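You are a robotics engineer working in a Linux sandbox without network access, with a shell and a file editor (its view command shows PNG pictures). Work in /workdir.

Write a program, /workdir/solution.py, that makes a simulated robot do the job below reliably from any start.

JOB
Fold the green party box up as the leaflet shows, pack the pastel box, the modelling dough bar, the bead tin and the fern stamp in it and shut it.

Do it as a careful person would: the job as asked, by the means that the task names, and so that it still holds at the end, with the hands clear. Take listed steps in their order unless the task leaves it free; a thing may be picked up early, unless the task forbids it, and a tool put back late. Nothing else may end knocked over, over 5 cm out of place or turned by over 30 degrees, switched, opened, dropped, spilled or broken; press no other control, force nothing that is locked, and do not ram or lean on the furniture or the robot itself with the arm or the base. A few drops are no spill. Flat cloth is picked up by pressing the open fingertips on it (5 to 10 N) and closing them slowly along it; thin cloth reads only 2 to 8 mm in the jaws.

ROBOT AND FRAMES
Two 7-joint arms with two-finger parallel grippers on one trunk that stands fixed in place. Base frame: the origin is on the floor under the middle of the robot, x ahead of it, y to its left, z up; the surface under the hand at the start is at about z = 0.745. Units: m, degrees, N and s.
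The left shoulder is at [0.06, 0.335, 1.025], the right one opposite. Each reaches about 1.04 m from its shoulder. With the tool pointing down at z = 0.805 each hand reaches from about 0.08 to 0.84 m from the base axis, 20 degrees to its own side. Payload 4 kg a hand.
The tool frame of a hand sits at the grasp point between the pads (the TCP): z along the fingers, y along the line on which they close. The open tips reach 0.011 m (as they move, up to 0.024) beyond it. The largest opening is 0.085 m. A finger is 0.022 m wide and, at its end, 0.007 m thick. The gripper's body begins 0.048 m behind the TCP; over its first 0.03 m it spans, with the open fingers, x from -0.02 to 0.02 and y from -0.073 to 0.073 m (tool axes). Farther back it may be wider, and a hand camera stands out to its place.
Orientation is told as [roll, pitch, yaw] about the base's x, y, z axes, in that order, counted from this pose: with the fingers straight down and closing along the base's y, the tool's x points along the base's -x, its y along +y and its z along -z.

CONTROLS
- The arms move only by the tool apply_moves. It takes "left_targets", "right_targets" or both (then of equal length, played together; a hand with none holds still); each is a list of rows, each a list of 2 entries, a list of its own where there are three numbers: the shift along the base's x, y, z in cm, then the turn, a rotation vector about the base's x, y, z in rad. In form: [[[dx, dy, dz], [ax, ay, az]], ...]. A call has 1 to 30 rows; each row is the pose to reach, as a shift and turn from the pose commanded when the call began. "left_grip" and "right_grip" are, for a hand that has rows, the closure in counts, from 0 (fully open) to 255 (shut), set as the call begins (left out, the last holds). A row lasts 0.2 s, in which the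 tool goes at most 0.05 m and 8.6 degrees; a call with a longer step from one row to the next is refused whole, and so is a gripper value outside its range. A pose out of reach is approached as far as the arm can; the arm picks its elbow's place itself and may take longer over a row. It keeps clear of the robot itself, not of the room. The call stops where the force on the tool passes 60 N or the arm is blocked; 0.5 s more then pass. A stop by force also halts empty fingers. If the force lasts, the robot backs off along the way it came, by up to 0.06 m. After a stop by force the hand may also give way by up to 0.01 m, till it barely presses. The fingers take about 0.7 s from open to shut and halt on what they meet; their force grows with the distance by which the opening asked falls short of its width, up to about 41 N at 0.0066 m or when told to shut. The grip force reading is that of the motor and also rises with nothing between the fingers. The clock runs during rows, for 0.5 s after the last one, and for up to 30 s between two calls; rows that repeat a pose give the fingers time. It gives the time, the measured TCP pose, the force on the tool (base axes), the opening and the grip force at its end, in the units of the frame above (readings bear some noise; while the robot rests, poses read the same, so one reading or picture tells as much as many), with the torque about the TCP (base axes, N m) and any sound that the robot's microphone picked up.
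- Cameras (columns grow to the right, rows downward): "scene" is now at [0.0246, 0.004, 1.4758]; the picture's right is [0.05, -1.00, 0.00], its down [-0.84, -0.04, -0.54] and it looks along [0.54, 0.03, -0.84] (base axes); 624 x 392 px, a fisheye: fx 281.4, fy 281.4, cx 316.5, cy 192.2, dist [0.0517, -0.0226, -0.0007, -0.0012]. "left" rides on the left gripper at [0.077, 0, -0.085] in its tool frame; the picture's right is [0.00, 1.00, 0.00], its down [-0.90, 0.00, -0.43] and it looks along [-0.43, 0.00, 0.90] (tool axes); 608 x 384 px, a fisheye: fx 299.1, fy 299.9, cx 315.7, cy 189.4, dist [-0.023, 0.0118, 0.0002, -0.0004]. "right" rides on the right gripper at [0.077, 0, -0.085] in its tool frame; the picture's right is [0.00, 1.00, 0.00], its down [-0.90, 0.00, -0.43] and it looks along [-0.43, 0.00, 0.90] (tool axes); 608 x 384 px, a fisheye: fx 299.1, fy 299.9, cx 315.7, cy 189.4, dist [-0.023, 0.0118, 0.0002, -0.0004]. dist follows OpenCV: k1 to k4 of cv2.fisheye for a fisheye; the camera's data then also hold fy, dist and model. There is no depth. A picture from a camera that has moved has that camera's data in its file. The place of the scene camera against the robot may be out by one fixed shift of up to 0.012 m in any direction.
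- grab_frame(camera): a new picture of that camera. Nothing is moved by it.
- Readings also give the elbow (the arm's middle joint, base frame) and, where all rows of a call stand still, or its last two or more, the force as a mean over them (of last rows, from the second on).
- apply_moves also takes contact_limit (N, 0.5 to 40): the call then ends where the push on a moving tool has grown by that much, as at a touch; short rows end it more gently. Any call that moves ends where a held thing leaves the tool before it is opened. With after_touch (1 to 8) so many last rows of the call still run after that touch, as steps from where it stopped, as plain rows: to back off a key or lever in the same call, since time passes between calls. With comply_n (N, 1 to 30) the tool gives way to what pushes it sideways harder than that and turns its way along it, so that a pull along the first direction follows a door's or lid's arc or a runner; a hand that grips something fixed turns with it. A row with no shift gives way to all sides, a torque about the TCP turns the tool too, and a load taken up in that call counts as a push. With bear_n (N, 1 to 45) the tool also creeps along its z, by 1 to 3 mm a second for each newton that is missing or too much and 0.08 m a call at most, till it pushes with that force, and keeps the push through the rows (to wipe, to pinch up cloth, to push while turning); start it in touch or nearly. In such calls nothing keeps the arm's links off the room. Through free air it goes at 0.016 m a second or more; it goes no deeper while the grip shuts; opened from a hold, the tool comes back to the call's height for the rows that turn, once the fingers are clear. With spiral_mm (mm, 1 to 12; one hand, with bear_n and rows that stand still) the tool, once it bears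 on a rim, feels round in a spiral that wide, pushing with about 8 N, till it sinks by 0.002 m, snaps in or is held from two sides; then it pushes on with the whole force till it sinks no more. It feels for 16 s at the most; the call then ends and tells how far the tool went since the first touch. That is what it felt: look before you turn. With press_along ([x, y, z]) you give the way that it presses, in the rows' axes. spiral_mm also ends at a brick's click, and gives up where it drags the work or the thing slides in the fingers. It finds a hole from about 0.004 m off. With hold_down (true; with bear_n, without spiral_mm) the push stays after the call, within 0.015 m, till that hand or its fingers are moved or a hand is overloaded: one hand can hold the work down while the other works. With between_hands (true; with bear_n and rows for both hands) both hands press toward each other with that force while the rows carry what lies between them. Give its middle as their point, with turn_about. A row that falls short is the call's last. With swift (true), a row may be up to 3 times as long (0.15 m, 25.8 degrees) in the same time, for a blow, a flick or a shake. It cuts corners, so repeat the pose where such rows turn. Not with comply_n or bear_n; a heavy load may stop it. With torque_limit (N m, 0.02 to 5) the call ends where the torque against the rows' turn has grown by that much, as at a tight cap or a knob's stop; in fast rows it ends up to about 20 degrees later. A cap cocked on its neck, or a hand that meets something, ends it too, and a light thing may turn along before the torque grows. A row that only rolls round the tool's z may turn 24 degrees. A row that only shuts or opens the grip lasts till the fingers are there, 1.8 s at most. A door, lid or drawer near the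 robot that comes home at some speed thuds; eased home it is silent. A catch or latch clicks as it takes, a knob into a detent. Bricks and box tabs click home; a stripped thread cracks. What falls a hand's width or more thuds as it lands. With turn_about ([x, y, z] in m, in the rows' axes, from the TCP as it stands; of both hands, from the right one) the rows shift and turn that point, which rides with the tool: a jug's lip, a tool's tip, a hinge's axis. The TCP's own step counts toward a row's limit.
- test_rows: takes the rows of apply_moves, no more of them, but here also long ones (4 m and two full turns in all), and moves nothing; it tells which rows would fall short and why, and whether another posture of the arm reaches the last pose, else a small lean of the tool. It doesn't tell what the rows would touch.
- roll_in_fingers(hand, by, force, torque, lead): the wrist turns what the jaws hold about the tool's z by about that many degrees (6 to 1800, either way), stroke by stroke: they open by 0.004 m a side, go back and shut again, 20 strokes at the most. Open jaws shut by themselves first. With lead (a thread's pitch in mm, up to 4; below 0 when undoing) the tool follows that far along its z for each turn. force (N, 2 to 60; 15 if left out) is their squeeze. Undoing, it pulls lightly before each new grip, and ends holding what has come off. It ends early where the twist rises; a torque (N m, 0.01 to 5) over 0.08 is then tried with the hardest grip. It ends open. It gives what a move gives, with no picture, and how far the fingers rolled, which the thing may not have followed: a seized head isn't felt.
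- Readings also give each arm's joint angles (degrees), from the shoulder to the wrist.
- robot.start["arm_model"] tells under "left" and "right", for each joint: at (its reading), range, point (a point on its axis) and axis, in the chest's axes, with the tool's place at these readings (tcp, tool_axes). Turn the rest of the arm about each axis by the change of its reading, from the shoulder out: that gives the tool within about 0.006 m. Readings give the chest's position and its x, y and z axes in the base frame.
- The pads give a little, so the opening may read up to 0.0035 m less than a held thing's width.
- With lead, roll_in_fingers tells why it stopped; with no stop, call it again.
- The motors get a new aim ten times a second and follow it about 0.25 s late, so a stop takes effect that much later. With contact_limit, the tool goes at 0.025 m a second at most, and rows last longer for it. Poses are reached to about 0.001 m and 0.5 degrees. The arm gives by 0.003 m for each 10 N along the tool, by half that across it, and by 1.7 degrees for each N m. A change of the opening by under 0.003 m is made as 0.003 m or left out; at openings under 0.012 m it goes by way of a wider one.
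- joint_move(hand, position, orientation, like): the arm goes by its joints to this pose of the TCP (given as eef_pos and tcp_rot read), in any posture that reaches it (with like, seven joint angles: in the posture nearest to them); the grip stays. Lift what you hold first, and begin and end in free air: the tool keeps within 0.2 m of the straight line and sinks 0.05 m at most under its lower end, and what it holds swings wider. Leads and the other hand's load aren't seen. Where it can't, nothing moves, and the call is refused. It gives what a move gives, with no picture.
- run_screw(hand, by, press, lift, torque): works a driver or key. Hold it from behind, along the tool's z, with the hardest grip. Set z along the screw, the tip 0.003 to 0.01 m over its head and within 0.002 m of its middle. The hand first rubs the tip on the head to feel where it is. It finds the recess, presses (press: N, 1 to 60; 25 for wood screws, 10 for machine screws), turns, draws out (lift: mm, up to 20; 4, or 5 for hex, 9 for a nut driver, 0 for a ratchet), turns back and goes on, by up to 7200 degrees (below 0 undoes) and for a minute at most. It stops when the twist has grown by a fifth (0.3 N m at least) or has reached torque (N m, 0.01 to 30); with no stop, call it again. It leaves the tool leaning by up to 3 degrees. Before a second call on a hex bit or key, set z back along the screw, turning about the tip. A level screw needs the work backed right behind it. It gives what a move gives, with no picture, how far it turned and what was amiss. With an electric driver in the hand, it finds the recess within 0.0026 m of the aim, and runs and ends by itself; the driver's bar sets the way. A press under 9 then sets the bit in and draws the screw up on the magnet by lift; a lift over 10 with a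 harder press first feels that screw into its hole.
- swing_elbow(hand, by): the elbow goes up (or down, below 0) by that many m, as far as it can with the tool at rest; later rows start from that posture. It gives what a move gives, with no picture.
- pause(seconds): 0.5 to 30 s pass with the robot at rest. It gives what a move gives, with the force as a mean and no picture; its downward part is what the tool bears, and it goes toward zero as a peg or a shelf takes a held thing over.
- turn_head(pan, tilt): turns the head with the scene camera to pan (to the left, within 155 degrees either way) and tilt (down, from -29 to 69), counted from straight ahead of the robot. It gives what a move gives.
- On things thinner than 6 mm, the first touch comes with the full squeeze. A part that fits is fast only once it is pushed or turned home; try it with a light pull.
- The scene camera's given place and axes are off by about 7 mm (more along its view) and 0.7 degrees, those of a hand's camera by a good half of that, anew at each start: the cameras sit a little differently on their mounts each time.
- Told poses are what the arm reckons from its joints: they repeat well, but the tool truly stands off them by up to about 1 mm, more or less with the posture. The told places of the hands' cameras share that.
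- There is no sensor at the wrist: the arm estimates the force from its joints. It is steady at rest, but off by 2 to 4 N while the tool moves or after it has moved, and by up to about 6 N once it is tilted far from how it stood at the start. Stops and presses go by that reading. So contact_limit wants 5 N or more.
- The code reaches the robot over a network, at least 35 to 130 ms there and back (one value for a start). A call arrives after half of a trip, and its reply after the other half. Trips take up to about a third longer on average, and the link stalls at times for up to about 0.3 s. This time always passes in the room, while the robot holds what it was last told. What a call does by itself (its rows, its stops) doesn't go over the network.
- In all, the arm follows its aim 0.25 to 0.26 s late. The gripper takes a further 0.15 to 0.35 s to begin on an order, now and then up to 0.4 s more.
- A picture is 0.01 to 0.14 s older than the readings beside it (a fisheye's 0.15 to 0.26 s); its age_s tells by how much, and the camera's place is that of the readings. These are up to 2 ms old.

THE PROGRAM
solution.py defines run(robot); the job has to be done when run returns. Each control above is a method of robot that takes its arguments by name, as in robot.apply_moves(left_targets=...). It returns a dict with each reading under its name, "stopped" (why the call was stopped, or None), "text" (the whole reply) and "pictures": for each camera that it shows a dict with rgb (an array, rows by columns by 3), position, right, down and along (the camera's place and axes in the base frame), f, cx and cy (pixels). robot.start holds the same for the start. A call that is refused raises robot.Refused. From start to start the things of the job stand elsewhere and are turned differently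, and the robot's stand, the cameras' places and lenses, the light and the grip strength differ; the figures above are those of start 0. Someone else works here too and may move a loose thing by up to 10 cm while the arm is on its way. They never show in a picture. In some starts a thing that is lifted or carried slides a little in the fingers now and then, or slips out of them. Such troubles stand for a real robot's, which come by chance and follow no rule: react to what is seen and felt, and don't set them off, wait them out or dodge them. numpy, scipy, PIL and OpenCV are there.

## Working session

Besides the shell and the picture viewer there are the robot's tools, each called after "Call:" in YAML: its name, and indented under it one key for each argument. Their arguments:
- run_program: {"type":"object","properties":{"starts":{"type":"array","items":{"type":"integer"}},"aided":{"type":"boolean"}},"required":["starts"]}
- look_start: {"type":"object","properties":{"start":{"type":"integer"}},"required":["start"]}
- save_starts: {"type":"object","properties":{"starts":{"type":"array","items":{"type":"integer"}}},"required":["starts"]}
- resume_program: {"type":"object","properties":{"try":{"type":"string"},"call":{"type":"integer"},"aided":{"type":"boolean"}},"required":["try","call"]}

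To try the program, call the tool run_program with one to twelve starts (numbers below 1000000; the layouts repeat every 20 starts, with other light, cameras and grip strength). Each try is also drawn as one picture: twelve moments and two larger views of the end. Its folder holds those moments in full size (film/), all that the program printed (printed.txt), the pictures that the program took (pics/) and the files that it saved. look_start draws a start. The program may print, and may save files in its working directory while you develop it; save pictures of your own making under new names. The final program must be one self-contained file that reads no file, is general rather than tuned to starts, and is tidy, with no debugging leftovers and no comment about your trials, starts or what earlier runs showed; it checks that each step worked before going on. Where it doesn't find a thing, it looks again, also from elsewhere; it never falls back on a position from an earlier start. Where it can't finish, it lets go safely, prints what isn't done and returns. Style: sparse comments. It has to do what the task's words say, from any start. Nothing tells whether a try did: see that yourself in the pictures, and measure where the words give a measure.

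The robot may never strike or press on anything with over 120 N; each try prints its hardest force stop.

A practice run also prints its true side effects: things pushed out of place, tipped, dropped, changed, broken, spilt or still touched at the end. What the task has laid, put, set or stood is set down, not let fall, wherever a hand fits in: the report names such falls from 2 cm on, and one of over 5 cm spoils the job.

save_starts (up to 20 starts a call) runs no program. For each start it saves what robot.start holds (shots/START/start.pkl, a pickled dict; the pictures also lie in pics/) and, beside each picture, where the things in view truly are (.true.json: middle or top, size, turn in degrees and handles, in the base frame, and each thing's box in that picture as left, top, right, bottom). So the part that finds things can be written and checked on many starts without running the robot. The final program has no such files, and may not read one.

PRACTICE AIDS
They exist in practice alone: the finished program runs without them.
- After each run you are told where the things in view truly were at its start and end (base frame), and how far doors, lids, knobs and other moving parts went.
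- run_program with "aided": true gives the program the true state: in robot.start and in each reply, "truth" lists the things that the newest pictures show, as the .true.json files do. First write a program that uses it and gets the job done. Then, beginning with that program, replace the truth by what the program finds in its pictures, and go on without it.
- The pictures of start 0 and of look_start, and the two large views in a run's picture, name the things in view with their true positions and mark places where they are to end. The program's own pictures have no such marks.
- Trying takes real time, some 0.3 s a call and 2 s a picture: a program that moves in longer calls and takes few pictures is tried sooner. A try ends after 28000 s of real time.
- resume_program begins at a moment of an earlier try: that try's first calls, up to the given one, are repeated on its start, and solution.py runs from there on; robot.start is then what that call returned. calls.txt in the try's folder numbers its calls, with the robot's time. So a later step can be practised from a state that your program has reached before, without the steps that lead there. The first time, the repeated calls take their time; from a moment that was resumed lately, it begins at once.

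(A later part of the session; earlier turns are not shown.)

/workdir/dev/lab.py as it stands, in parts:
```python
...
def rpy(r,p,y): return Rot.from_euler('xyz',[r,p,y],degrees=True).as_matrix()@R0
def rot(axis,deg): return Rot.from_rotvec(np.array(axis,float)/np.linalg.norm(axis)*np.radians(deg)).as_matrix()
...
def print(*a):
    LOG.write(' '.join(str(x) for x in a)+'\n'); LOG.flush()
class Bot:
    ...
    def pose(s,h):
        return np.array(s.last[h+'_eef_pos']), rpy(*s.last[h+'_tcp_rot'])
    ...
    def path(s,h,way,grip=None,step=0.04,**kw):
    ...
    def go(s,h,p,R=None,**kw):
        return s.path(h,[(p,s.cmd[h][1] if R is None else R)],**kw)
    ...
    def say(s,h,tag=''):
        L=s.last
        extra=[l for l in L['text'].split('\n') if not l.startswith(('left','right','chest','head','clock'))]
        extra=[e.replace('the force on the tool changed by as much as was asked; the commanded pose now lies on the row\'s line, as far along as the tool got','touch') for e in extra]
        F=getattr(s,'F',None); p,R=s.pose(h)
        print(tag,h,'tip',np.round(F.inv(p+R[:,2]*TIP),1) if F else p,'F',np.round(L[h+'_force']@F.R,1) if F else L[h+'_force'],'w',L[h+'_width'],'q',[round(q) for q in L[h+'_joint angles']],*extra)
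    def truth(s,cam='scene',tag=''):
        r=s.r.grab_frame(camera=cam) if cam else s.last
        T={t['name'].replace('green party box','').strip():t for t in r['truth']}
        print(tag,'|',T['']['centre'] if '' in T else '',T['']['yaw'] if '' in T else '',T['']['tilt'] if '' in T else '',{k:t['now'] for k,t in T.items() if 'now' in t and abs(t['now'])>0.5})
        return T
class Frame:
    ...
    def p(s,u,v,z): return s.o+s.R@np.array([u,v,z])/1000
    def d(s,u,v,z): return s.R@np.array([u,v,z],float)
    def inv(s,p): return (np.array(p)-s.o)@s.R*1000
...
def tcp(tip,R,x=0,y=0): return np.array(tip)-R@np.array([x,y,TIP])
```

Call:
run_program:
  starts: [19]
  aided: true

```text
start 19: the program ran to its end; ended at 85 s after 49 calls; force stops 0; side effects: party box is still touched; picture: runs/009_start19/film.png
truly, at the start (base frame, m): green party box middle [0.453, 0.192, 0.746], turned -84.0 degrees; pastel box middle [0.511, -0.138, 0.762], turned -13.0 degrees; green party box inside top [0.457, 0.193, 0.748], turned -84.0 degrees; modelling dough bar middle [0.599, -0.16, 0.763], turned -20.0 degrees; bead tin middle [0.483, -0.226, 0.762], turned -21.0 degrees; fern stamp middle [0.572, -0.252, 0.763], turned -10.0 degrees; green party box right back ear middle [0.555, 0.08, 0.746], turned to 0.0 degrees (shut 90.0, open 0.0); green party box back wall middle [0.543, 0.202, 0.746], turned to -0.0 degrees (shut 90.0, open 0.0); green party box right outer wall middle [0.467, 0.065, 0.746], turned to 0.0 degrees (shut 90.0, open 0.0); green party box right wall top middle [0.471, 0.032, 0.746], turned to 0.0 degrees (shut 90.0, open 0.0); green party box right lid wing middle [0.645, 0.104, 0.746], turned to 0.0 degrees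 (shut 90.0, open 0.0); green party box lid middle [0.632, 0.212, 0.746], turned to -0.0 degrees (shut 90.0, open 0.0); green party box right inner wall middle [0.474, 0.0, 0.746], turned to 0.0 degrees (shut 90.0, open 0.0); green party box right front ear middle [0.377, 0.061, 0.746], turned to -0.0 degrees (shut 90.0, open 0.0); green party box front wall middle [0.363, 0.182, 0.746], turned to 0.0 degrees (shut 90.0, open 0.0); green party box left back ear middle [0.528, 0.324, 0.746], turned to 0.0 degrees (shut 90.0, open 0.0)
truly, at the end (base frame, m): green party box middle [0.456, 0.195, 0.746], turned -84.0 degrees; pastel box middle [0.511, -0.138, 0.762], turned -13.0 degrees; green party box inside top [0.46, 0.196, 0.748], turned -84.0 degrees; modelling dough bar middle [0.599, -0.16, 0.763], turned -20.0 degrees; bead tin middle [0.483, -0.226, 0.762], turned -21.0 degrees; fern stamp middle [0.572, -0.252, 0.763], turned -10.0 degrees; green party box right outer wall middle [0.469, 0.068, 0.747], turned to 0.1 degrees (shut 90.0, open 0.0); green party box right back ear middle [0.558, 0.083, 0.747], turned to 0.1 degrees (shut 90.0, open 0.0); green party box right wall top middle [0.472, 0.035, 0.747], turned to -0.0 degrees (shut 90.0, open 0.0); green party box left outer wall middle [0.443, 0.323, 0.747], turned to 0.0 degrees (shut 90.0, open 0.0); green party box left front ear middle [0.354, 0.308, 0.747], turned to 0.0 degrees (shut 90.0, open 0.0); green party box back wall middle [0.547, 0.205, 0.746], turned to 0.0 degrees (shut 90.0, open 0.0); green party box front wall middle [0.366, 0.186, 0.747], turned to 0.0 degrees (shut 90.0, open 0.0); green party box right inner wall middle [0.476, 0.003, 0.747], turned to -0.0 degrees (shut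 90.0, open 0.0); green party box left wall top middle [0.439, 0.355, 0.747], turned to -0.0 degrees (shut 90.0, open 0.0); green party box right front ear middle [0.379, 0.065, 0.747], turned to 0.0 degrees (shut 90.0, open 0.0)
truly, parts that move: green party box right back ear turns from 90 (shut) to 0 (open) degrees: 0 at the start, 0 to 0.1 on the way, 0.1 at the end; green party box back wall turns from 90 (shut) to 0 (open) degrees: -0 at the start, -0 to -0 on the way, 0 at the end; green party box right outer wall turns from 90 (shut) to 0 (open) degrees: 0 at the start, 0 to 0.1 on the way, 0.1 at the end; green party box right wall top turns from 90 (shut) to 0 (open) degrees: 0 at the start, 0 to 0 on the way, -0 at the end; green party box right lid wing turns from 90 (shut) to 0 (open) degrees: 0 at the start, 0 to 0 on the way, 0 at the end; green party box lid turns from 90 (shut) to 0 (open) degrees: -0 at the start, -0 to -0 on the way, -0 at the end; green party box right inner wall turns from 90 (shut) to 0 (open) degrees: 0 at the start, 0 to 0 on the way, -0 at the end; green party box right front ear turns from 90 (shut) to 0 (open) degrees: -0 at the start, -0 to -0 on the way, 0 at the end
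```

```bash
cd /workdir; ./L | sed 's/ w 0.* q.*\]//' | grep -v '!'
```

```text
/workdir/runs/009_start19/
 | [0.453, 0.192, 0.746] -84.0 0 {}
 left tip [-65.  -83.3 -11. ] F [-0.2 -0.2  0.5]
3 left tip [-66.2 -75.6 -11.1] F [-1.3 -5.9  4.6]
[ -66.2535 -118.7596   -0.0211]
 left tip [-64.5 -70.5   0.9] F [ 2.3  0.7 -0.3]
 left tip [-64.5 -64.5  16.4] F [ 0.7  0.1 -0.1]
==== 3 [0.8, 0.8, 0.8, 0.8]
[-0.0]
 left tip [-65.1 -83.   -6.3] F [0.2 1.  2.3]
8 left tip [-65.1 -74.8  -6.9] F [ 1.1 -4.6  2.2]
[ -65.1832 -118.7633    0.2914]
 left tip [-65.  -69.6   5.4] F [ 0.6  2.  -0.2]
 left tip [-64.7 -64.1  21. ] F [ 0.6 -0.7 -1.1]
==== 8 [0.4, 0.4, 0.4, 0.4]
[0.0]
 left tip [-64.7 -82.2  -1.2] F [1.9 0.2 1.3]
14 left tip [-65.1 -71.9   0.2] F [ 1.  -3.5  5.7]
[ -65.0959 -116.3791    2.8592]
 left tip [-64.7 -69.1  10.6] F [-0.1  0.  -1. ]
 left tip [-64.7 -63.   26.5] F [-0.5 -1.  -2.3]
==== 14 [0.0, 0.0, 0.0, 0.0]
[-0.0]
 left tip [-63.6 -80.1  48.5] F [1.2 0.8 0.4]
20 left tip [-64.  -69.2  48.6] F [0.2 0.5 0.1]
[ -63.9465 -113.683    46.5473]
 left tip [-64.1 -68.6  60. ] F [ 1.2  0.8 -0.2]
 left tip [-64.2 -62.2  75.6] F [ 1.9 -0.7 -1.5]
==== 20 [0.0, 0.0, 0.0, 0.0]
[0.0]
 left tip [-64.2 -38.9  44. ] F [1.  2.5 2.2]
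 left tip [-65.  -28.3  44. ] F [ 0.5 -0.1  1.8]
 | [0.456, 0.195, 0.746] -84.0 0 {}
 left tip [-64.5 -18.7  43.3] F [ 0.7 -0.1  2.4]
 | [0.456, 0.195, 0.746] -84.0 0 {}
 left tip [-63.9  -8.8  44. ] F [-0.6 -1.  -0.1]
 | [0.456, 0.195, 0.746] -84.0 0 {}
 left tip [-64.8 -18.5  44.1] F [-2.1  1.   2.2]
 | [0.456, 0.195, 0.746] -84.0 0 {}
 left tip [-64.4 -28.6  44. ] F [-0.1  0.7 -0.4]
 | [0.456, 0.195, 0.746] -84.0 0 {}
 left tip [-64.5 -38.4  44.4] F [1.1 1.4 1.1]
 | [0.456, 0.195, 0.746] -84.0 0 {}
```

```bash
cd /workdir; ./L | grep -n '!' | sed -n '5,12p'; sed -n 28,40p runs/009_start19/calls.txt
```

```text
20:  !2.8mm 0.2deg left tip [-64.9 -58.   -5. ] F [ 0.8 -1.9  6.7] w 0.0855 q [19, 33, 4, 135, 7, 5, 62]
23:  !2.6mm 0.5deg left tip [-65.1 -71.9   0.2] F [ 1.  -3.5  5.7] w 0.0855 q [30, 32, 14, 142, 14, -6, 52]
29:  !2.3mm 0.5deg left tip [-65.5 -57.1   0.1] F [ 0.1 -1.7  7.5] w 0.0855 q [28, 32, 12, 140, 13, -5, 53]
31:  !44.9mm 0.4deg left tip [-64.  -81.1  55.4] F [0.7 1.7 0.1] w 0.0853 q [-26, 57, -86, 145, 90, 72, -36]
32:  !45.0mm 0.4deg left tip [-63.6 -80.1  48.5] F [1.2 0.8 0.4] w 0.0853 q [-25, 59, -86, 145, 92, 74, -37]
34:  !45.1mm 0.5deg left tip [-64.  -69.2  48.6] F [0.2 0.5 0.1] w 0.0853 q [-27, 60, -86, 143, 92, 74, -34]
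37:  !44.5mm 0.4deg left tip [-64.1 -68.6  60. ] F [ 1.2  0.8 -0.2] w 0.0853 q [-28, 58, -88, 143, 89, 73, -32]
39:  !44.6mm 0.4deg left tip [-64.2 -62.2  75.6] F [ 1.9 -0.7 -1.5] w 0.0853 q [-30, 57, -91, 141, 86, 74, -28]
28 46.2 s apply_moves
29 47.8 s pause
30 48.7 s apply_moves
31 51.1 s apply_moves
32 52.2 s apply_moves
33 58.4 s apply_moves
34 60.0 s apply_moves
35 61.9 s apply_moves
36 63.3 s apply_moves
37 64.7 s apply_moves
38 66.4 s pause
39 67.2 s apply_moves
40 70.4 s apply_moves
```

```bash
cd /workdir; cat dev/lab.py > solution.py; cat >> solution.py <<'EOF'
def run(robot):
    b=Bot(robot)
    b.F=F=Frame(robot.start['truth'][0])
    Rb=rot([0,0,1],F.yaw+90)
    R=Rb@rpy(0,0,0)
    b.go('left',tcp(F.p(-85,-125,100),R,-0.011),R,grip=255)
    Rr=Rb@rpy(25,0,0)
    b.go('right',tcp(F.p(60,30,60),Rr),Rr,grip=255)
    b.go('right',tcp(F.p(60,30,5),Rr),Rr)
    b.go('right',tcp(F.p(60,30,-16),Rr),Rr,step=0.003)
    b.truth()
    def ang(): return [t['now'] for t in b.last['truth'] if t['name'].endswith('front wall')]
    for k,push in enumerate([3,3,3,3,3,3]):
        b.F=F=Frame(b.last['truth'][0])
        P=lambda v,z:(tcp(F.p(-30,v,z),R,-0.011),R)
        b.path('left',[P(-126,20),P(-126,6)])
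        b.path('left',[P(-126,-1),P(-119.5+push,-1)],step=0.002); b.say('left',k)
        r=58-push; a=ang()
        for t in ([2,3,4,5,6,8,10,14,20] if k in(0,2,4) else [10,20]):
            b.path('left',[P(-61.5-r*np.cos(np.radians(t)),r*np.sin(np.radians(t))-1)],step=0.004); a+=ang()
            if k==0: b.say('left',ang())
        b.path('left',[P(-130,20)]); a+=ang()
        print('====',k,a)
    b.go('left',tcp(F.p(-65,-40,60),R),R,grip=255)
    b.go('left',tcp(F.p(-65,-40,10),R),R)
    for z in (4,3,2,1,0,-3): b.go('left',tcp(F.p(-65,-40,z),R),R,step=0.003); b.say('left',z)
    for v in (-30,-20,-10,-20,-30,-40):
        b.go('left',tcp(F.p(-65,v,-3),R),R,step=0.003); b.say('left'); b.truth(None)
EOF
```

```text
(no output)
```

Call:
run_program:
  starts: [8]
  aided: true

```text
start 8: the program ran to its end; ended at 77 s after 70 calls; force stops 0; side effects: party box is still touched; picture: runs/010_start8/film.png
truly, at the start (base frame, m): green party box middle [0.525, 0.24, 0.746], turned -97.0 degrees; pastel box middle [0.553, -0.14, 0.762], turned 81.0 degrees; green party box inside top [0.529, 0.239, 0.748], turned -97.0 degrees; modelling dough bar middle [0.568, -0.051, 0.763], turned 74.0 degrees; bead tin middle [0.643, -0.162, 0.762], turned 73.0 degrees; fern stamp middle [0.662, -0.071, 0.763], turned 84.0 degrees; party favours board middle [0.615, -0.11, 0.749], turned 78.0 degrees; green party box right inner wall middle [0.501, 0.048, 0.746], turned to 0.0 degrees (shut 90.0, open 0.0); green party box front wall middle [0.435, 0.251, 0.746], turned to 0.0 degrees (shut 90.0, open 0.0); green party box left front ear middle [0.451, 0.372, 0.746], turned to -0.0 degrees (shut 90.0, open 0.0); green party box right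 wall top middle [0.505, 0.08, 0.746], turned to 0.0 degrees (shut 90.0, open 0.0); green party box left outer wall middle [0.541, 0.367, 0.746], turned to 0.0 degrees (shut 90.0, open 0.0); green party box left wall top middle [0.545, 0.4, 0.746], turned to 0.0 degrees (shut 90.0, open 0.0); green party box right front ear middle [0.421, 0.13, 0.746], turned to -0.0 degrees (shut 90.0, open 0.0); green party box back wall middle [0.615, 0.229, 0.746], turned to -0.0 degrees (shut 90.0, open 0.0); green party box right outer wall middle [0.509, 0.113, 0.746], turned to 0.0 degrees (shut 90.0, open 0.0)
truly, at the end (base frame, m): green party box middle [0.533, 0.244, 0.746], turned -100.0 degrees; pastel box middle [0.553, -0.14, 0.762], turned 81.0 degrees; green party box inside top [0.537, 0.243, 0.748], turned -100.0 degrees; modelling dough bar middle [0.568, -0.051, 0.763], turned 74.0 degrees; bead tin middle [0.643, -0.162, 0.762], turned 73.0 degrees; fern stamp middle [0.662, -0.071, 0.763], turned 84.0 degrees; green party box right outer wall middle [0.511, 0.118, 0.747], turned to 0.0 degrees (shut 90.0, open 0.0); green party box left outer wall middle [0.555, 0.37, 0.747], turned to 0.2 degrees (shut 90.0, open 0.0); green party box left front ear middle [0.466, 0.38, 0.747], turned to -0.0 degrees (shut 90.0, open 0.0); green party box right back ear middle [0.6, 0.108, 0.747], turned to 0.0 degrees (shut 90.0, open 0.0); green party box front wall middle [0.443, 0.26, 0.747], turned to 0.6 degrees (shut 90.0, open 0.0); green party box back wall middle [0.623, 0.228, 0.747], turned to 0.0 degrees (shut 90.0, open 0.0); green party box right wall top middle [0.505, 0.085, 0.747], turned to -0.0 degrees (shut 90.0, open 0.0); green party box left wall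 top middle [0.561, 0.402, 0.747], turned to -0.0 degrees (shut 90.0, open 0.0); green party box right inner wall middle [0.5, 0.054, 0.747], turned to -0.0 degrees (shut 90.0, open 0.0); green party box right front ear middle [0.423, 0.139, 0.747], turned to 0.0 degrees (shut 90.0, open 0.0)
truly, parts that move: green party box right inner wall turns from 90 (shut) to 0 (open) degrees: 0 at the start, 0 to 0 on the way, -0 at the end; green party box front wall turns from 90 (shut) to 0 (open) degrees: 0 at the start, 0 to 5.3 on the way, 0.6 at the end; green party box left front ear turns from 90 (shut) to 0 (open) degrees: -0 at the start, -0 to -0 on the way, -0 at the end; green party box right wall top turns from 90 (shut) to 0 (open) degrees: 0 at the start, 0 to 0 on the way, -0 at the end; green party box left outer wall turns from 90 (shut) to 0 (open) degrees: 0 at the start, 0 to 0.2 on the way, 0.2 at the end; green party box left wall top turns from 90 (shut) to 0 (open) degrees: 0 at the start, 0 to 0 on the way, -0 at the end; green party box right front ear turns from 90 (shut) to 0 (open) degrees: -0 at the start, -0 to -0 on the way, 0 at the end; green party box back wall turns from 90 (shut) to 0 (open) degrees: -0 at the start, -0 to 0.1 on the way, 0 at the end
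```

```bash
cd /workdir; ./L | sed 's/ w 0.* q.*\]//' | grep -v '!'
```

```text
/workdir/runs/010_start8/
 | [0.526, 0.241, 0.746] -97.0 0 {}
0 left tip [ -29.9 -130.7   -0.1] F [-0.5 -3.9  5.2]
[0.3] left tip [ -30.2 -130.5    0.3] F [-1.9 -2.7  1.1]
[0.8] left tip [ -30.5 -130.4    0.5] F [-1.9 -2.9  1. ]
[1.9] left tip [ -30.9 -130.3    1.9] F [-1.3 -2.4 -0.1]
[2.1] left tip [ -30.5 -129.5    3.1] F [-0.9 -2.1 -0.4]
[1.2] left tip [ -29.5 -127.     4.9] F [1.3 1.1 0.8]
[1.2] left tip [ -30.2 -127.1    7.4] F [1.6 0.6 0.3]
[1.2] left tip [ -30.  -127.4    8.8] F [2.  0.3 0.2]
[1.2] left tip [ -30.2 -126.    12.8] F [1.2 1.3 0.6]
[1.2] left tip [ -30.2 -124.4   18.3] F [ 1.  -0.5  0.4]
==== 0 [0.0, 0.3, 0.8, 1.9, 2.1, 1.2, 1.2, 1.2, 1.2, 1.2, 1.2]
1 left tip [ -29.5 -131.7   -0.2] F [-0.3 -7.6  3.5]
==== 1 [1.2, 0.8, 0.8, 0.8]
2 left tip [ -30.3 -131.    -0.2] F [ 0.5 -3.8  2.7]
==== 2 [0.7, 0.9, 2.1, 3.0, 3.7, 4.5, 0.8, 0.8, 0.8, 0.8, 0.8]
3 left tip [ -30.2 -131.4   -0.1] F [-0.9 -5.5  2.7]
==== 3 [0.4, 0.8, 0.8, 0.8]
4 left tip [ -29.9 -131.2   -0.1] F [ 0.5 -3.6  2.9]
==== 4 [0.4, 1.5, 1.5, 2.5, 3.3, 4.3, 5.3, 0.6, 0.6, 0.6, 0.6]
5 left tip [ -30.1 -130.7   -0.1] F [ 0.8 -5.3  1.7]
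==== 5 [0.3, 0.6, 0.6, 0.6]
4 left tip [-65.6 -40.8   4.6] F [-0.4  1.6  2.3]
3 left tip [-65.4 -40.8   4.2] F [-0.6  1.6  2.1]
2 left tip [-65.2 -40.6   2.9] F [-1.3  1.4  2.9]
1 left tip [-65.4 -40.5   2.7] F [-1.9  1.9  3.9]
0 left tip [-65.4 -40.6   2.6] F [-2.   1.4  6.6]
-3 left tip [-65.4 -40.6   2.5] F [-2.2 -0.3 13.2]
 left tip [-65.2 -32.7   2.7] F [-1.8 -5.6 12.6]
 | [0.533, 0.244, 0.746] -100.0 0 {'front wall': 0.6}
 left tip [-64.9 -22.5   2.6] F [-0.5 -5.7 12.1]
 | [0.533, 0.244, 0.746] -100.0 0 {'front wall': 0.6}
 left tip [-65.1 -12.5   2.5] F [ 0.8 -5.  11.7]
 | [0.533, 0.244, 0.746] -100.0 0 {'front wall': 0.6}
 left tip [-64.9 -16.9   2.6] F [0.3 8.  9.1]
 | [0.533, 0.244, 0.746] -100.0 0 {'front wall': 0.6}
 left tip [-64.7 -27.    2.3] F [1.1 9.1 9. ]
 | [0.533, 0.244, 0.746] -100.0 0 {'front wall': 0.6}
 left tip [-64.6 -37.2   2.6] F [1.4 7.1 8.9]
 | [0.533, 0.244, 0.746] -100.0 0 {'front wall': 0.6}
```

```bash
cd /workdir; cat dev/lab.py > solution.py; cat >> solution.py <<'EOF'
def run(robot):
    b=Bot(robot)
    b.F=F=Frame(robot.start['truth'][0])
    Rb=rot([0,0,1],F.yaw+90)
    R=Rb@rpy(0,0,0)
    b.go('right',[0.35,-0.15,0.95],grip=255)
    Rr=Rb@rpy(0,0,0)
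    b.go('left',tcp(F.p(0,50,60),Rr),Rr,grip=255)
    b.go('left',tcp(F.p(0,50,5),Rr),Rr)
    b.go('left',tcp(F.p(0,50,-3),Rr),Rr,step=0.003)
    b.go('left',tcp(F.p(0,50,-3),Rr)+[-0.10,-0.12,0],rpy(0,0,0),step=0.01)
    b.go('left',b.cmd['left'][0]+[0,0,0.03])
    b.F=F=Frame(b.truth()[''])
    Rb=rot([0,0,1],F.yaw+90)
    Rr=Rb@rpy(-25,0,0)
    b.go('left',tcp(F.p(-60,20,20),Rr),Rr)
    b.go('left',tcp(F.p(-60,20,-12),Rr),Rr,step=0.003)
    b.F=F=Frame(b.truth()[''])
    def ang(): return [t['now'] for t in b.last['truth'] if t['name'].endswith('front wall')]
    R=Rb@rpy(0,-25,0)
    P=lambda v,z:(tcp(F.p(60,v,z),R,-0.011),R)
    b.path('right',[P(-140,40),P(-135,-15),P(-115,-15)]); b.say('right')
    def up(v,z): b.path('right',[P(v,z)],step=0.004); b.say('right',ang())
    for z in (-12,-9,-6,-3,0,4,8): up(-112,z)
    up(-105,8); up(-100,10); up(-95,14); up(-90,16)
    up(-130,16); b.last=robot.pause(seconds=3); print(ang())
    up(-130,-15); up(-110,-15); up(-110,0); up(-95,14)
    up(-80,22); up(-70,25); up(-66,28); up(-62,32); up(-56,36)
    up(-130,25); b.last=robot.pause(seconds=3); print(ang())
    b.truth()
EOF
```

```text
(no output)
```

Call:
run_program:
  starts: [8]
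  aided: true

```text
start 8: the program ran to its end; ended at 54 s after 36 calls; force stops 0; side effects: party box is still touched; picture: runs/011_start8/film.png
truly, at the start (base frame, m): green party box middle [0.525, 0.24, 0.746], turned -97.0 degrees; pastel box middle [0.553, -0.14, 0.762], turned 81.0 degrees; green party box inside top [0.529, 0.239, 0.748], turned -97.0 degrees; modelling dough bar middle [0.568, -0.051, 0.763], turned 74.0 degrees; bead tin middle [0.643, -0.162, 0.762], turned 73.0 degrees; fern stamp middle [0.662, -0.071, 0.763], turned 84.0 degrees; party favours board middle [0.615, -0.11, 0.749], turned 78.0 degrees; green party box right inner wall middle [0.501, 0.048, 0.746], turned to 0.0 degrees (shut 90.0, open 0.0); green party box front wall middle [0.435, 0.251, 0.746], turned to 0.0 degrees (shut 90.0, open 0.0); green party box left front ear middle [0.451, 0.372, 0.746], turned to -0.0 degrees (shut 90.0, open 0.0); green party box right wall top middle [0.505, 0.08, 0.746], turned to 0.0 degrees (shut 90.0, open 0.0); green party box left outer wall middle [0.541, 0.367, 0.746], turned to 0.0 degrees (shut 90.0, open 0.0); green party box left wall top middle [0.545, 0.4, 0.746], turned to 0.0 degrees (shut 90.0, open 0.0); green party box right front ear middle [0.421, 0.13, 0.746], turned to -0.0 degrees (shut 90.0, open 0.0); green party box back wall middle [0.615, 0.229, 0.746], turned to -0.0 degrees (shut 90.0, open 0.0); green party box right outer wall middle [0.509, 0.113, 0.746], turned to 0.0 degrees (shut 90.0, open 0.0)
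truly, at the end (base frame, m): green party box middle [0.477, 0.187, 0.746], turned -88.0 degrees; pastel box middle [0.563, -0.173, 0.762], turned 85.0 degrees; green party box inside top [0.481, 0.187, 0.748], turned -88.0 degrees; modelling dough bar middle [0.572, -0.084, 0.763], turned 79.0 degrees; bead tin middle [0.654, -0.188, 0.762], turned 78.0 degrees; fern stamp middle [0.665, -0.096, 0.763], turned 90.0 degrees; green party box left outer wall middle [0.471, 0.315, 0.747], turned to 0.1 degrees (shut 90.0, open 0.0); green party box left back ear middle [0.561, 0.313, 0.747], turned to 0.1 degrees (shut 90.0, open 0.0); green party box front wall middle [0.391, 0.183, 0.763], turned to 35.4 degrees (shut 90.0, open 0.0); green party box left wall top middle [0.47, 0.348, 0.747], turned to -0.0 degrees (shut 90.0, open 0.0); green party box back wall middle [0.568, 0.191, 0.747], turned to 0.0 degrees (shut 90.0, open 0.0); green party box right front ear middle [0.398, 0.061, 0.763], turned to 0.0 degrees (shut 90.0, open 0.0); green party box left front ear middle [0.387, 0.305, 0.763], turned to 0.0 degrees (shut 90.0, open 0.0); green party box left inner wall middle [0.468, 0.38, 0.747], turned to 0.0 degrees (shut 90.0, open 0.0); green party box left lid wing middle [0.654, 0.303, 0.747], turned to 0.2 degrees (shut 90.0, open 0.0); green party box lid middle [0.657, 0.195, 0.747], turned to -0.0 degrees (shut 90.0, open 0.0)
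truly, parts that move: green party box right inner wall turns from 90 (shut) to 0 (open) degrees: 0 at the start, 0 to 0 on the way, 0 at the end; green party box front wall turns from 90 (shut) to 0 (open) degrees: 0 at the start, 0 to 74.7 on the way, 35.4 at the end; green party box left front ear turns from 90 (shut) to 0 (open) degrees: -0 at the start, -0 to -0 on the way, 0 at the end; green party box right wall top turns from 90 (shut) to 0 (open) degrees: 0 at the start, 0 to 0 on the way, 0 at the end; green party box left outer wall turns from 90 (shut) to 0 (open) degrees: 0 at the start, 0 to 0.1 on the way, 0.1 at the end; green party box left wall top turns from 90 (shut) to 0 (open) degrees: 0 at the start, 0 to 0 on the way, -0 at the end; green party box right front ear turns from 90 (shut) to 0 (open) degrees: -0 at the start, -0 to -0 on the way, 0 at the end; green party box back wall turns from 90 (shut) to 0 (open) degrees: -0 at the start, -0 to -0 on the way, 0 at the end
```

```bash
cd /workdir; ./L | sed 's/ w 0.* q.*\]//'
```

```text
/workdir/runs/011_start8/
  !5.5mm 0.3deg left tip [-0.5 50.2  2.5] F [-1.  -2.8 11.4]
  !6.7mm 0.5deg left tip [128.8 -31.5   2.6] F [-5.8  3.6 11.7]
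 | [0.469, 0.188, 0.747] -90.0 0 {}
  !14.8mm 0.9deg left tip [-60.3  19.7   2.9] F [-4.2 -4.1 35.7]
 | [0.469, 0.188, 0.746] -90.0 0 {}
 right tip [  59.6 -126.1  -19.4] F [-0.9 -0.2  0.4]
[1.3] right tip [  59.1 -123.7  -16.6] F [-0.9 -2.4  0.9]
[4.3] right tip [  59.6 -123.6  -13.7] F [-2.1 -1.8 -1.6]
[6.7] right tip [  59.7 -123.5  -11. ] F [-1.8 -1.2 -2.5]
[9.1] right tip [  60.1 -123.    -8.5] F [-1.4 -1.2 -2.4]
[11.2] right tip [  60.1 -123.    -5.6] F [-0.7 -0.3 -3.1]
[14.1] right tip [  59.9 -122.8   -1. ] F [-0.2 -2.4 -3.4]
[15.8] right tip [  59.7 -123.3    2.7] F [ 0.2 -3.6 -3.1]
  !5.3mm 0.7deg right tip [  61.4 -120.2    2.1] F [  4.3 -10.   -0.3]
[15.4] right tip [  61.4 -120.2    2.1] F [  4.3 -10.   -0.3]
  !6.5mm 0.8deg right tip [  62.2 -116.2    3.6] F [  6.  -10.6  -1.1]
[17.2] right tip [  62.2 -116.2    3.6] F [  6.  -10.6  -1.1]
  !7.1mm 0.7deg right tip [  60.4 -112.3    8.7] F [  4.6 -12.6   1.3]
[24.2] right tip [  60.4 -112.3    8.7] F [  4.6 -12.6   1.3]
  !5.5mm 0.4deg right tip [  58.4 -105.2   12.6] F [  0.9 -10.6   2.7]
[33.3] right tip [  58.4 -105.2   12.6] F [  0.9 -10.6   2.7]
[13.1] right tip [  59.8 -140.7   12.1] F [-1.1  0.9  2.7]
[13.1]
[13.1] right tip [  59.9 -140.3  -19.6] F [-0.4 -1.1  3.4]
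[13.1] right tip [  59.6 -119.7  -19.3] F [ 0.6 -1.4  2.2]
[13.1] right tip [  60.  -120.2   -4.6] F [ 0.3 -1.   0. ]
  !5.8mm 0.5deg right tip [  59.3 -110.9    8.8] F [ 0.1 -7.9  1.7]
[25.0] right tip [  59.3 -110.9    8.8] F [ 0.1 -7.9  1.7]
  !5.9mm 0.4deg right tip [ 58.3 -95.7  17.4] F [-1.2 -8.1  2.1]
[45.2] right tip [ 58.3 -95.7  17.4] F [-1.2 -8.1  2.1]
  !3.8mm 0.3deg right tip [ 58.7 -83.6  20.6] F [-0.2 -6.7  1.5]
[57.5] right tip [ 58.7 -83.6  20.6] F [-0.2 -6.7  1.5]
  !3.5mm 0.2deg right tip [ 58.8 -79.3  23. ] F [ 0.9 -6.1  0.4]
[62.2] right tip [ 58.8 -79.3  23. ] F [ 0.9 -6.1  0.4]
  !5.2mm 0.6deg right tip [ 58.8 -76.4  24.6] F [-0.2 -6.3 -3.1]
[65.7] right tip [ 58.8 -76.4  24.6] F [-0.2 -6.3 -3.1]
  !5.4mm 0.6deg right tip [ 60.1 -70.2  27.6] F [ 1.1 -6.5 -4.7]
[74.7] right tip [ 60.1 -70.2  27.6] F [ 1.1 -6.5 -4.7]
[35.4] right tip [  60.1 -140.9   20.3] F [0.7 2.  2.2]
[35.4]
 | [0.477, 0.187, 0.746] -88.0 0 {'front wall': 35.4}
```

```bash
cd /workdir
cat dev/lab.py > solution.py; cat >> solution.py <<'EOF'
def run(robot):
    b=Bot(robot)
    b.F=F=Frame(b.truth()[''])
    Rb=rot([0,0,1],F.yaw+90)
    b.cmd['left']=b.pose('left')
    def ang(): return [t['now'] for t in b.last['truth'] if t['name'].endswith('front wall')]
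    R=Rb@rpy(10,0,0)
    P=lambda v,z:(tcp(F.p(60,v,z),R,-0.011),R)
    def A(a,r=48):
        a=np.radians(a)
        if a<np.pi/2: return P(-61.5-59*np.cos(a)-1.5,min(59*np.sin(a)-12,r))
        return P(-61.5-r*np.cos(a)-1.5*np.sin(a),1.5+r*np.sin(a)-1.5*np.cos(a))
    b.path('right',[P(-130,20)])
    for top,hold in ((90,0),(90,20),(90,0),(90,0),(110,0),(130,0),(150,0),(170,0),(170,20)):
        way=[A(a) for a in range(40,top+1,10)]
        b.path('right',way,step=0.01); b.say('right',ang()); a=ang()
        if hold: b.last=robot.pause(seconds=hold); b.say('right',ang())
        b.path('right',way[::-1]+[P(-125,22)],step=0.01); a+=ang()
        print('=====',top,hold,a)
    b.last=robot.pause(seconds=20); print(ang())
    b.truth()
EOF
```

```text
(no output)
```

Call:
resume_program:
  try: "011_start8"
  call: 35
  aided: true

```text
start 8: the program ran to its end; ended at 185 s after 26 calls; force stops 0; side effects: party box is still touched; picture: runs/012_start8/film.png
truly, at the start (base frame, m): green party box middle [0.525, 0.24, 0.746], turned -97.0 degrees; pastel box middle [0.553, -0.14, 0.762], turned 81.0 degrees; green party box inside top [0.529, 0.239, 0.748], turned -97.0 degrees; modelling dough bar middle [0.568, -0.051, 0.763], turned 74.0 degrees; bead tin middle [0.643, -0.162, 0.762], turned 73.0 degrees; fern stamp middle [0.662, -0.071, 0.763], turned 84.0 degrees; party favours board middle [0.615, -0.11, 0.749], turned 78.0 degrees; green party box right inner wall middle [0.501, 0.048, 0.746], turned to 0.0 degrees (shut 90.0, open 0.0); green party box front wall middle [0.435, 0.251, 0.746], turned to 0.0 degrees (shut 90.0, open 0.0); green party box left front ear middle [0.451, 0.372, 0.746], turned to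 -0.0 degrees (shut 90.0, open 0.0); green party box right wall top middle [0.505, 0.08, 0.746], turned to 0.0 degrees (shut 90.0, open 0.0); green party box left outer wall middle [0.541, 0.367, 0.746], turned to 0.0 degrees (shut 90.0, open 0.0); green party box left wall top middle [0.545, 0.4, 0.746], turned to 0.0 degrees (shut 90.0, open 0.0); green party box right front ear middle [0.421, 0.13, 0.746], turned to -0.0 degrees (shut 90.0, open 0.0); green party box back wall middle [0.615, 0.229, 0.746], turned to -0.0 degrees (shut 90.0, open 0.0); green party box right outer wall middle [0.509, 0.113, 0.746], turned to 0.0 degrees (shut 90.0, open 0.0)
truly, at the end (base frame, m): green party box middle [0.477, 0.187, 0.746], turned -87.0 degrees; pastel box middle [0.564, -0.173, 0.762], turned 85.0 degrees; green party box inside top [0.481, 0.187, 0.748], turned -87.0 degrees; modelling dough bar middle [0.572, -0.084, 0.763], turned 79.0 degrees; bead tin middle [0.655, -0.189, 0.762], turned 78.0 degrees; fern stamp middle [0.665, -0.097, 0.763], turned 90.0 degrees; green party box left outer wall middle [0.471, 0.315, 0.747], turned to 0.1 degrees (shut 90.0, open 0.0); green party box right front ear middle [0.405, 0.069, 0.777], turned to -43.8 degrees (shut 90.0, open 0.0); green party box left back ear middle [0.561, 0.313, 0.747], turned to 0.1 degrees (shut 90.0, open 0.0); green party box left wall top middle [0.47, 0.348, 0.747], turned to -0.0 degrees (shut 90.0, open 0.0); green party box front wall middle [0.419, 0.184, 0.776], turned to 96.1 degrees (shut 90.0, open 0.0); green party box back wall middle [0.568, 0.191, 0.747], turned to 0.0 degrees (shut 90.0, open 0.0); green party box left front ear middle [0.394, 0.298, 0.777], turned to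 -43.8 degrees (shut 90.0, open 0.0); green party box left inner wall middle [0.468, 0.38, 0.747], turned to -0.0 degrees (shut 90.0, open 0.0); green party box right outer wall middle [0.483, 0.059, 0.747], turned to 0.0 degrees (shut 90.0, open 0.0); green party box left lid wing middle [0.654, 0.304, 0.747], turned to 0.2 degrees (shut 90.0, open 0.0)
truly, parts that move: green party box right inner wall turns from 90 (shut) to 0 (open) degrees: 0 at the start, 0 to 0 on the way, 0 at the end; green party box front wall turns from 90 (shut) to 0 (open) degrees: 0 at the start, 0 to 160.4 on the way, 96.1 at the end; green party box left front ear turns from 90 (shut) to 0 (open) degrees: -0 at the start, -76.5 to -0 on the way, -43.8 at the end; green party box right wall top turns from 90 (shut) to 0 (open) degrees: 0 at the start, 0 to 0 on the way, 0 at the end; green party box left outer wall turns from 90 (shut) to 0 (open) degrees: 0 at the start, 0 to 0.1 on the way, 0.1 at the end; green party box left wall top turns from 90 (shut) to 0 (open) degrees: 0 at the start, 0 to 0 on the way, -0 at the end; green party box right front ear turns from 90 (shut) to 0 (open) degrees: -0 at the start, -76.5 to -0 on the way, -43.8 at the end; green party box back wall turns from 90 (shut) to 0 (open) degrees: -0 at the start, -0 to -0 on the way, 0 at the end
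```

```bash
cd /workdir; ./L | sed 's/ w 0.* q.*\]//' | grep -v '!'
```

```text
/workdir/runs/012_start8/
 | [0.477, 0.187, 0.746] -88.0 0 {'front wall': 35.4}
[86.3] right tip [ 58.6 -77.1  49. ] F [-1.5 -3.7  0.2]
===== 90 0 [86.3, 42.2]
[88.2] right tip [ 59.7 -75.1  49.1] F [-0.1 -5.1  0.3]
[88.4] right tip [ 59.8 -74.7  49.1] F [-0.2 -4.7  0. ]
===== 90 20 [88.2, 51.0]
[88.3] right tip [ 60.3 -74.9  49. ] F [-1.1 -2.8 -0.2]
===== 90 0 [88.3, 51.0]
[88.8] right tip [ 59.6 -74.4  48.1] F [ 0.1 -3.5  1.3]
===== 90 0 [88.8, 51.1]
[107.5] right tip [ 59.5 -58.7  46.5] F [-0.8 -5.2  3. ]
===== 110 0 [107.5, 55.2]
[127.8] right tip [ 59.1 -43.6  40.2] F [-1.6 -4.8  2.9]
===== 130 0 [127.8, 64.2]
[141.3] right tip [ 59.4 -35.1  32.4] F [ 1.8 -8.8 11.7]
===== 150 0 [141.3, 72.3]
[150.0] right tip [ 59.6 -30.6  26. ] F [  8.7 -16.6  27.6]
===== 170 0 [150.0, 80.7]
[160.0] right tip [ 59.4 -27.2  18.7] F [ 3.6 -8.1 14.2]
[160.4] right tip [ 59.3 -26.8  18.5] F [ 3.1 -7.5 13.7]
===== 170 20 [160.0, 96.1]
[96.1]
 | [0.477, 0.187, 0.746] -87.0 0 {'right front ear': -43.8, 'front wall': 96.1, 'left front ear': -43.8}
```

```bash
cd /workdir
cat dev/lab.py > solution.py; cat >> solution.py <<'EOF'
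def run(robot):
    b=Bot(robot)
    b.F=F=Frame(robot.start['truth'][0])
    Rb=rot([0,0,1],F.yaw+90)
    R=Rb@rpy(0,0,0)
    b.go('left',tcp(F.p(-85,-125,100),R,-0.011),R,grip=255)
    Rr=Rb@rpy(25,0,0)@rot([0,0,1],90)
    b.go('right',tcp(F.p(50,0,60),Rr),Rr,grip=0)
    b.go('right',F.p(50,0,8)-Rr[:,2]*0.011,Rr)
    b.go('right',F.p(50,0,-14)-Rr[:,2]*0.011,Rr,step=0.003); b.say('right')
    b.truth()
    def ang(): return [t['now'] for t in b.last['truth'] if t['name'].endswith('front wall')]
    for k,(push,lean,follow,zd) in enumerate([(7,0,0,-1),(7,-4,1,-1),(10,0,0,-3),(10,-4,1,-3),(7,4,0,-3)]):
        b.F=F=Frame(b.last['truth'][0])
        def P(v,z,t=0):
            R=Rb@rpy(0,-lean+follow*t,0); return tcp(F.p(-20,v,z+max(0,22*np.sin(np.radians(lean)))),R,-0.011),R
        b.path('left',[P(-126,20),P(-126,6)])
        b.path('left',[P(-126,zd),P(-119.5+push,zd)],step=0.002); b.say('left',k)
        r=58-push; a=ang()
        for t in [3,6,9,12,16,20,25,30]:
            b.path('left',[P(-61.5-r*np.cos(np.radians(t)),r*np.sin(np.radians(t))-1,t)],step=0.004); a+=ang()
            print(t,ang(),np.round(b.last['left_force']@F.R,1),np.round(F.inv(b.pose('left')[0]+b.pose('left')[1]@[-0.011,0,0.024]),1))
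            if a[-1]<a[-2]-0.5: break
        b.path('left',[P(-135,25)]); a+=ang()
        print('====',k,a)
        if a[-1]>3:
            b.path('left',[P(-135,70),P(-100,70),P(-100,0)],step=0.02); b.path('left',[P(-100,60),P(-130,60)]); print(ang())
EOF
```

```text
(no output)
```

Call:
run_program:
  starts: [8]
  aided: true

```text
start 8: the program ran to its end; ended at 57 s after 48 calls; force stops 0; side effects: party box is still touched; picture: runs/013_start8/film.png
truly, at the start (base frame, m): green party box middle [0.525, 0.24, 0.746], turned -97.0 degrees; pastel box middle [0.553, -0.14, 0.762], turned 81.0 degrees; green party box inside top [0.529, 0.239, 0.748], turned -97.0 degrees; modelling dough bar middle [0.568, -0.051, 0.763], turned 74.0 degrees; bead tin middle [0.643, -0.162, 0.762], turned 73.0 degrees; fern stamp middle [0.662, -0.071, 0.763], turned 84.0 degrees; party favours board middle [0.615, -0.11, 0.749], turned 78.0 degrees; green party box right inner wall middle [0.501, 0.048, 0.746], turned to 0.0 degrees (shut 90.0, open 0.0); green party box front wall middle [0.435, 0.251, 0.746], turned to 0.0 degrees (shut 90.0, open 0.0); green party box left front ear middle [0.451, 0.372, 0.746], turned to -0.0 degrees (shut 90.0, open 0.0); green party box right wall top middle [0.505, 0.08, 0.746], turned to 0.0 degrees (shut 90.0, open 0.0); green party box left outer wall middle [0.541, 0.367, 0.746], turned to 0.0 degrees (shut 90.0, open 0.0); green party box left wall top middle [0.545, 0.4, 0.746], turned to 0.0 degrees (shut 90.0, open 0.0); green party box right front ear middle [0.421, 0.13, 0.746], turned to -0.0 degrees (shut 90.0, open 0.0); green party box back wall middle [0.615, 0.229, 0.746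], turned to -0.0 degrees (shut 90.0, open 0.0); green party box right outer wall middle [0.509, 0.113, 0.746], turned to 0.0 degrees (shut 90.0, open 0.0)
truly, at the end (base frame, m): green party box middle [0.546, 0.238, 0.746], turned -102.0 degrees; pastel box middle [0.553, -0.14, 0.762], turned 81.0 degrees; green party box inside top [0.55, 0.238, 0.748], turned -102.0 degrees; modelling dough bar middle [0.568, -0.051, 0.763], turned 74.0 degrees; bead tin middle [0.643, -0.162, 0.762], turned 73.0 degrees; fern stamp middle [0.662, -0.071, 0.763], turned 84.0 degrees; green party box right outer wall middle [0.519, 0.113, 0.747], turned to 0.3 degrees (shut 90.0, open 0.0); green party box front wall middle [0.457, 0.257, 0.746], turned to 0.0 degrees (shut 90.0, open 0.0); green party box right front ear middle [0.433, 0.137, 0.747], turned to 0.0 degrees (shut 90.0, open 0.0); green party box right wall top middle [0.513, 0.081, 0.747], turned to -0.0 degrees (shut 90.0, open 0.0); green party box back wall middle [0.635, 0.22, 0.747], turned to 0.0 degrees (shut 90.0, open 0.0); green party box right back ear middle [0.608, 0.1, 0.747], turned to 0.2 degrees (shut 90.0, open 0.0); green party box left front ear middle [0.484, 0.377, 0.747], turned to 0.0 degrees (shut 90.0, open 0.0); green party box right inner wall middle [0.506, 0.049, 0.747], turned to -0.0 degrees (shut 90.0, open 0.0); green party box left outer wall middle [0.573, 0.364, 0.747], turned to 0.2 degrees (shut 90.0, open 0.0); green party box lid middle [0.723, 0.201, 0.747], turned to -0.0 degrees (shut 90.0, open 0.0)
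truly, parts that move: green party box right inner wall turns from 90 (shut) to 0 (open) degrees: 0 at the start, 0 to 0 on the way, -0 at the end; green party box front wall turns from 90 (shut) to 0 (open) degrees: 0 at the start, 0 to 10 on the way, 0 at the end; green party box left front ear turns from 90 (shut) to 0 (open) degrees: -0 at the start, -0 to -0 on the way, 0 at the end; green party box right wall top turns from 90 (shut) to 0 (open) degrees: 0 at the start, 0 to 0 on the way, -0 at the end; green party box left outer wall turns from 90 (shut) to 0 (open) degrees: 0 at the start, 0 to 0.4 on the way, 0.2 at the end; green party box left wall top turns from 90 (shut) to 0 (open) degrees: 0 at the start, 0 to 0 on the way, -0 at the end; green party box right front ear turns from 90 (shut) to 0 (open) degrees: -0 at the start, -0 to -0 on the way, 0 at the end; green party box back wall turns from 90 (shut) to 0 (open) degrees: -0 at the start, -0 to -0 on the way, 0 at the end
```

```bash
cd /workdir; ./L | sed 's/ w 0.* q.*\]//' | grep -v '!'
```

```text
/workdir/runs/013_start8/
 right tip [42.7  1.  -5.4] F [ 9.2 -5.4 28.3]
 | [0.526, 0.241, 0.746] -97.0 0 {}
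0 left tip [ -20.8 -128.7   -0.1] F [-1.7 -9.7  7.7]
3 [0.8] [-2.9 -7.3  1.7] [ -21.  -117.3    0.4]
6 [2.7] [-3.1 -7.7  1.1] [ -21.2 -117.     2.3]
9 [5.5] [-2.7 -7.2 -0.3] [ -21.2 -116.5    5.4]
12 [7.9] [-2.  -6.5 -0.6] [ -21.5 -116.3    8.2]
16 [0.0] [0.3 0.1 1.5] [ -20.4 -111.3   13.3]
==== 0 [0.0, 0.8, 2.7, 5.5, 7.9, 0.0, 0.0]
1 left tip [ -20.7 -129.3    0.6] F [-1.5 -9.4  5.8]
3 [0.0] [-1.9 -6.9  0.1] [ -20.9 -117.4    0.4]
6 [0.0] [ 1.2  1.5 -0.5] [ -19.  -112.3    4. ]
9 [0.0] [0.3 1.7 0.5] [ -20.  -112.4    7.5]
12 [0.0] [-0.8  2.2  0.4] [ -20.  -111.2   10.3]
16 [0.0] [-1.  -0.3  0.7] [ -21.  -110.3   12.9]
20 [0.0] [-0.2  0.1 -0.6] [ -20.8 -108.8   16.8]
25 [0.0] [0.1 2.2 0.2] [ -20.3 -108.    20.7]
30 [0.0] [ 0.5  0.9 -0.2] [ -20.6 -105.3   24.6]
==== 1 [0.0, 0.0, 0.0, 0.0, 0.0, 0.0, 0.0, 0.0, 0.0, 0.0]
2 left tip [ -20.9 -127.9   -0.2] F [  0.3 -13.5  12.3]
3 [0.0] [-0.3 -9.   1.2] [ -21.6 -115.1   -0.1]
6 [2.3] [-0.3 -8.5 -0.4] [ -21.9 -114.7    2.2]
9 [4.7] [-0.5 -7.6 -1.4] [ -21.7 -114.5    4.7]
12 [6.9] [-0.9 -7.7 -1.9] [ -22.  -114.1    6.9]
16 [10.0] [-1.4 -7.6 -2. ] [ -22.  -113.3    9.8]
20 [0.0] [-0.3  0.4  0.7] [ -20.4 -106.3   15.5]
==== 2 [0.0, 0.0, 2.3, 4.7, 6.9, 10.0, 0.0, 0.0]
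3 left tip [ -20.7 -127.7    0.8] F [ -2.5 -13.4  13.1]
3 [0.4] [ -2.8 -10.8   0.3] [ -21.7 -115.6    0.1]
6 [2.0] [ -2.  -10.4  -1.3] [ -21.7 -115.4    2.1]
9 [0.3] [1.6 0.6 1.6] [ -20.1 -108.6    6.1]
==== 3 [-0.0, 0.4, 2.0, 0.3, 0.3]
4 left tip [ -19.6 -131.2    0.2] F [  0.5 -15.5  14.7]
3 [0.5] [  0.1 -10.9   2.2] [ -21.4 -118.2    1.5]
6 [3.0] [-0.1 -9.9  0.9] [ -21.1 -118.2    3.9]
9 [5.3] [-0.7 -9.   0.5] [ -21.2 -117.7    6.3]
12 [7.6] [-0.9 -8.7 -0.3] [ -21.3 -117.6    8.5]
16 [10.0] [-0.7 -9.5  0.1] [ -21.5 -116.3   11.9]
20 [0.0] [-0.5  1.1  0.9] [ -20.1 -108.8   18.1]
==== 4 [0.0, 0.5, 3.0, 5.3, 7.6, 10.0, 0.0, 0.0]
```

```bash
cd /workdir; cat dev/lab.py > solution.py; cat >> solution.py <<'EOF'
def run(robot):
    b=Bot(robot)
    b.F=F=Frame(robot.start['truth'][0])
    Rb=rot([0,0,1],F.yaw+90)
    R=Rb@rpy(0,0,0)
    b.go('left',tcp(F.p(-85,-125,100),R,-0.011),R,grip=255)
    Rr=Rb@rpy(25,0,0)@rot([0,0,1],90)
    b.go('right',tcp(F.p(50,0,60),Rr),Rr,grip=0)
    b.go('right',F.p(50,0,8)-Rr[:,2]*0.011,Rr)
    b.go('right',F.p(50,0,-18)-Rr[:,2]*0.011,Rr,step=0.003); b.say('right')
    b.go('right',F.p(50,-4,-18)-Rr[:,2]*0.011,Rr,step=0.003); b.say('right')
    b.truth()
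    def ang(n=('front wall',)): return [t['now'] for t in b.last['truth'] if t['name'].endswith(n)]
    def lift(name,R,edge,inward,L,push,angles,names):
        F=b.F=Frame(b.last['truth'][0]); edge=np.array(edge,float); inward=np.array(inward,float)
        P=lambda s,z:(tcp(F.p(*(edge+inward*s),z),R,-0.011),R)
        b.path('left',[P(-7,70),P(-7,6)])
        b.path('left',[P(-7,-0.5),P(push,-0.5)],step=0.003); b.say('left',name)
        for t in np.radians(angles):
            b.path('left',[P(L-(L-push)*np.cos(t),(L-push*0.5)*np.sin(t))],step=0.004)
            print(round(np.degrees(t)),ang(names),np.round(b.last['left_force']@F.R,1),np.round(F.inv(b.pose('left')[0]+b.pose('left')[1]@[-0.011,0,0.024]),1))
        p=b.cmd['left'][0]
        b.go('left',p-F.d(*inward,0)*0.035,step=0.005); print('====',name,ang(names)); b.truth(None)
        b.go('left',b.cmd['left'][0]+[0,0,0.07])
    lift('front',R,(-20,-119.5),(0,1),58,13,[5,10,15,20,25,30,35,40,45],('front wall',))
    b.go('left',F.p(-230,0,150),Rb@rpy(0,0,90)); b.truth('left')
    lift('side',Rb@rpy(0,0,90)@rot([0,0,1],-179.9),(-221,0),(1,0),123,5,[2,4,6,9,12,16,20,25],('left outer wall','left wall top','left inner wall'))
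    b.truth()
EOF
sed -i "s/Rb@rpy(0,0,90)@rot(\[0,0,1\],-179.9)/Rb@rpy(0,0,90)/; s/P=lambda s,z:(tcp(F.p(\*(edge+inward\*s),z),R,-0.011),R)/P=lambda s,z:(tcp(F.p(*(edge+inward*(s-11)),z),R),R)/" solution.py
```

```text
(no output)
```

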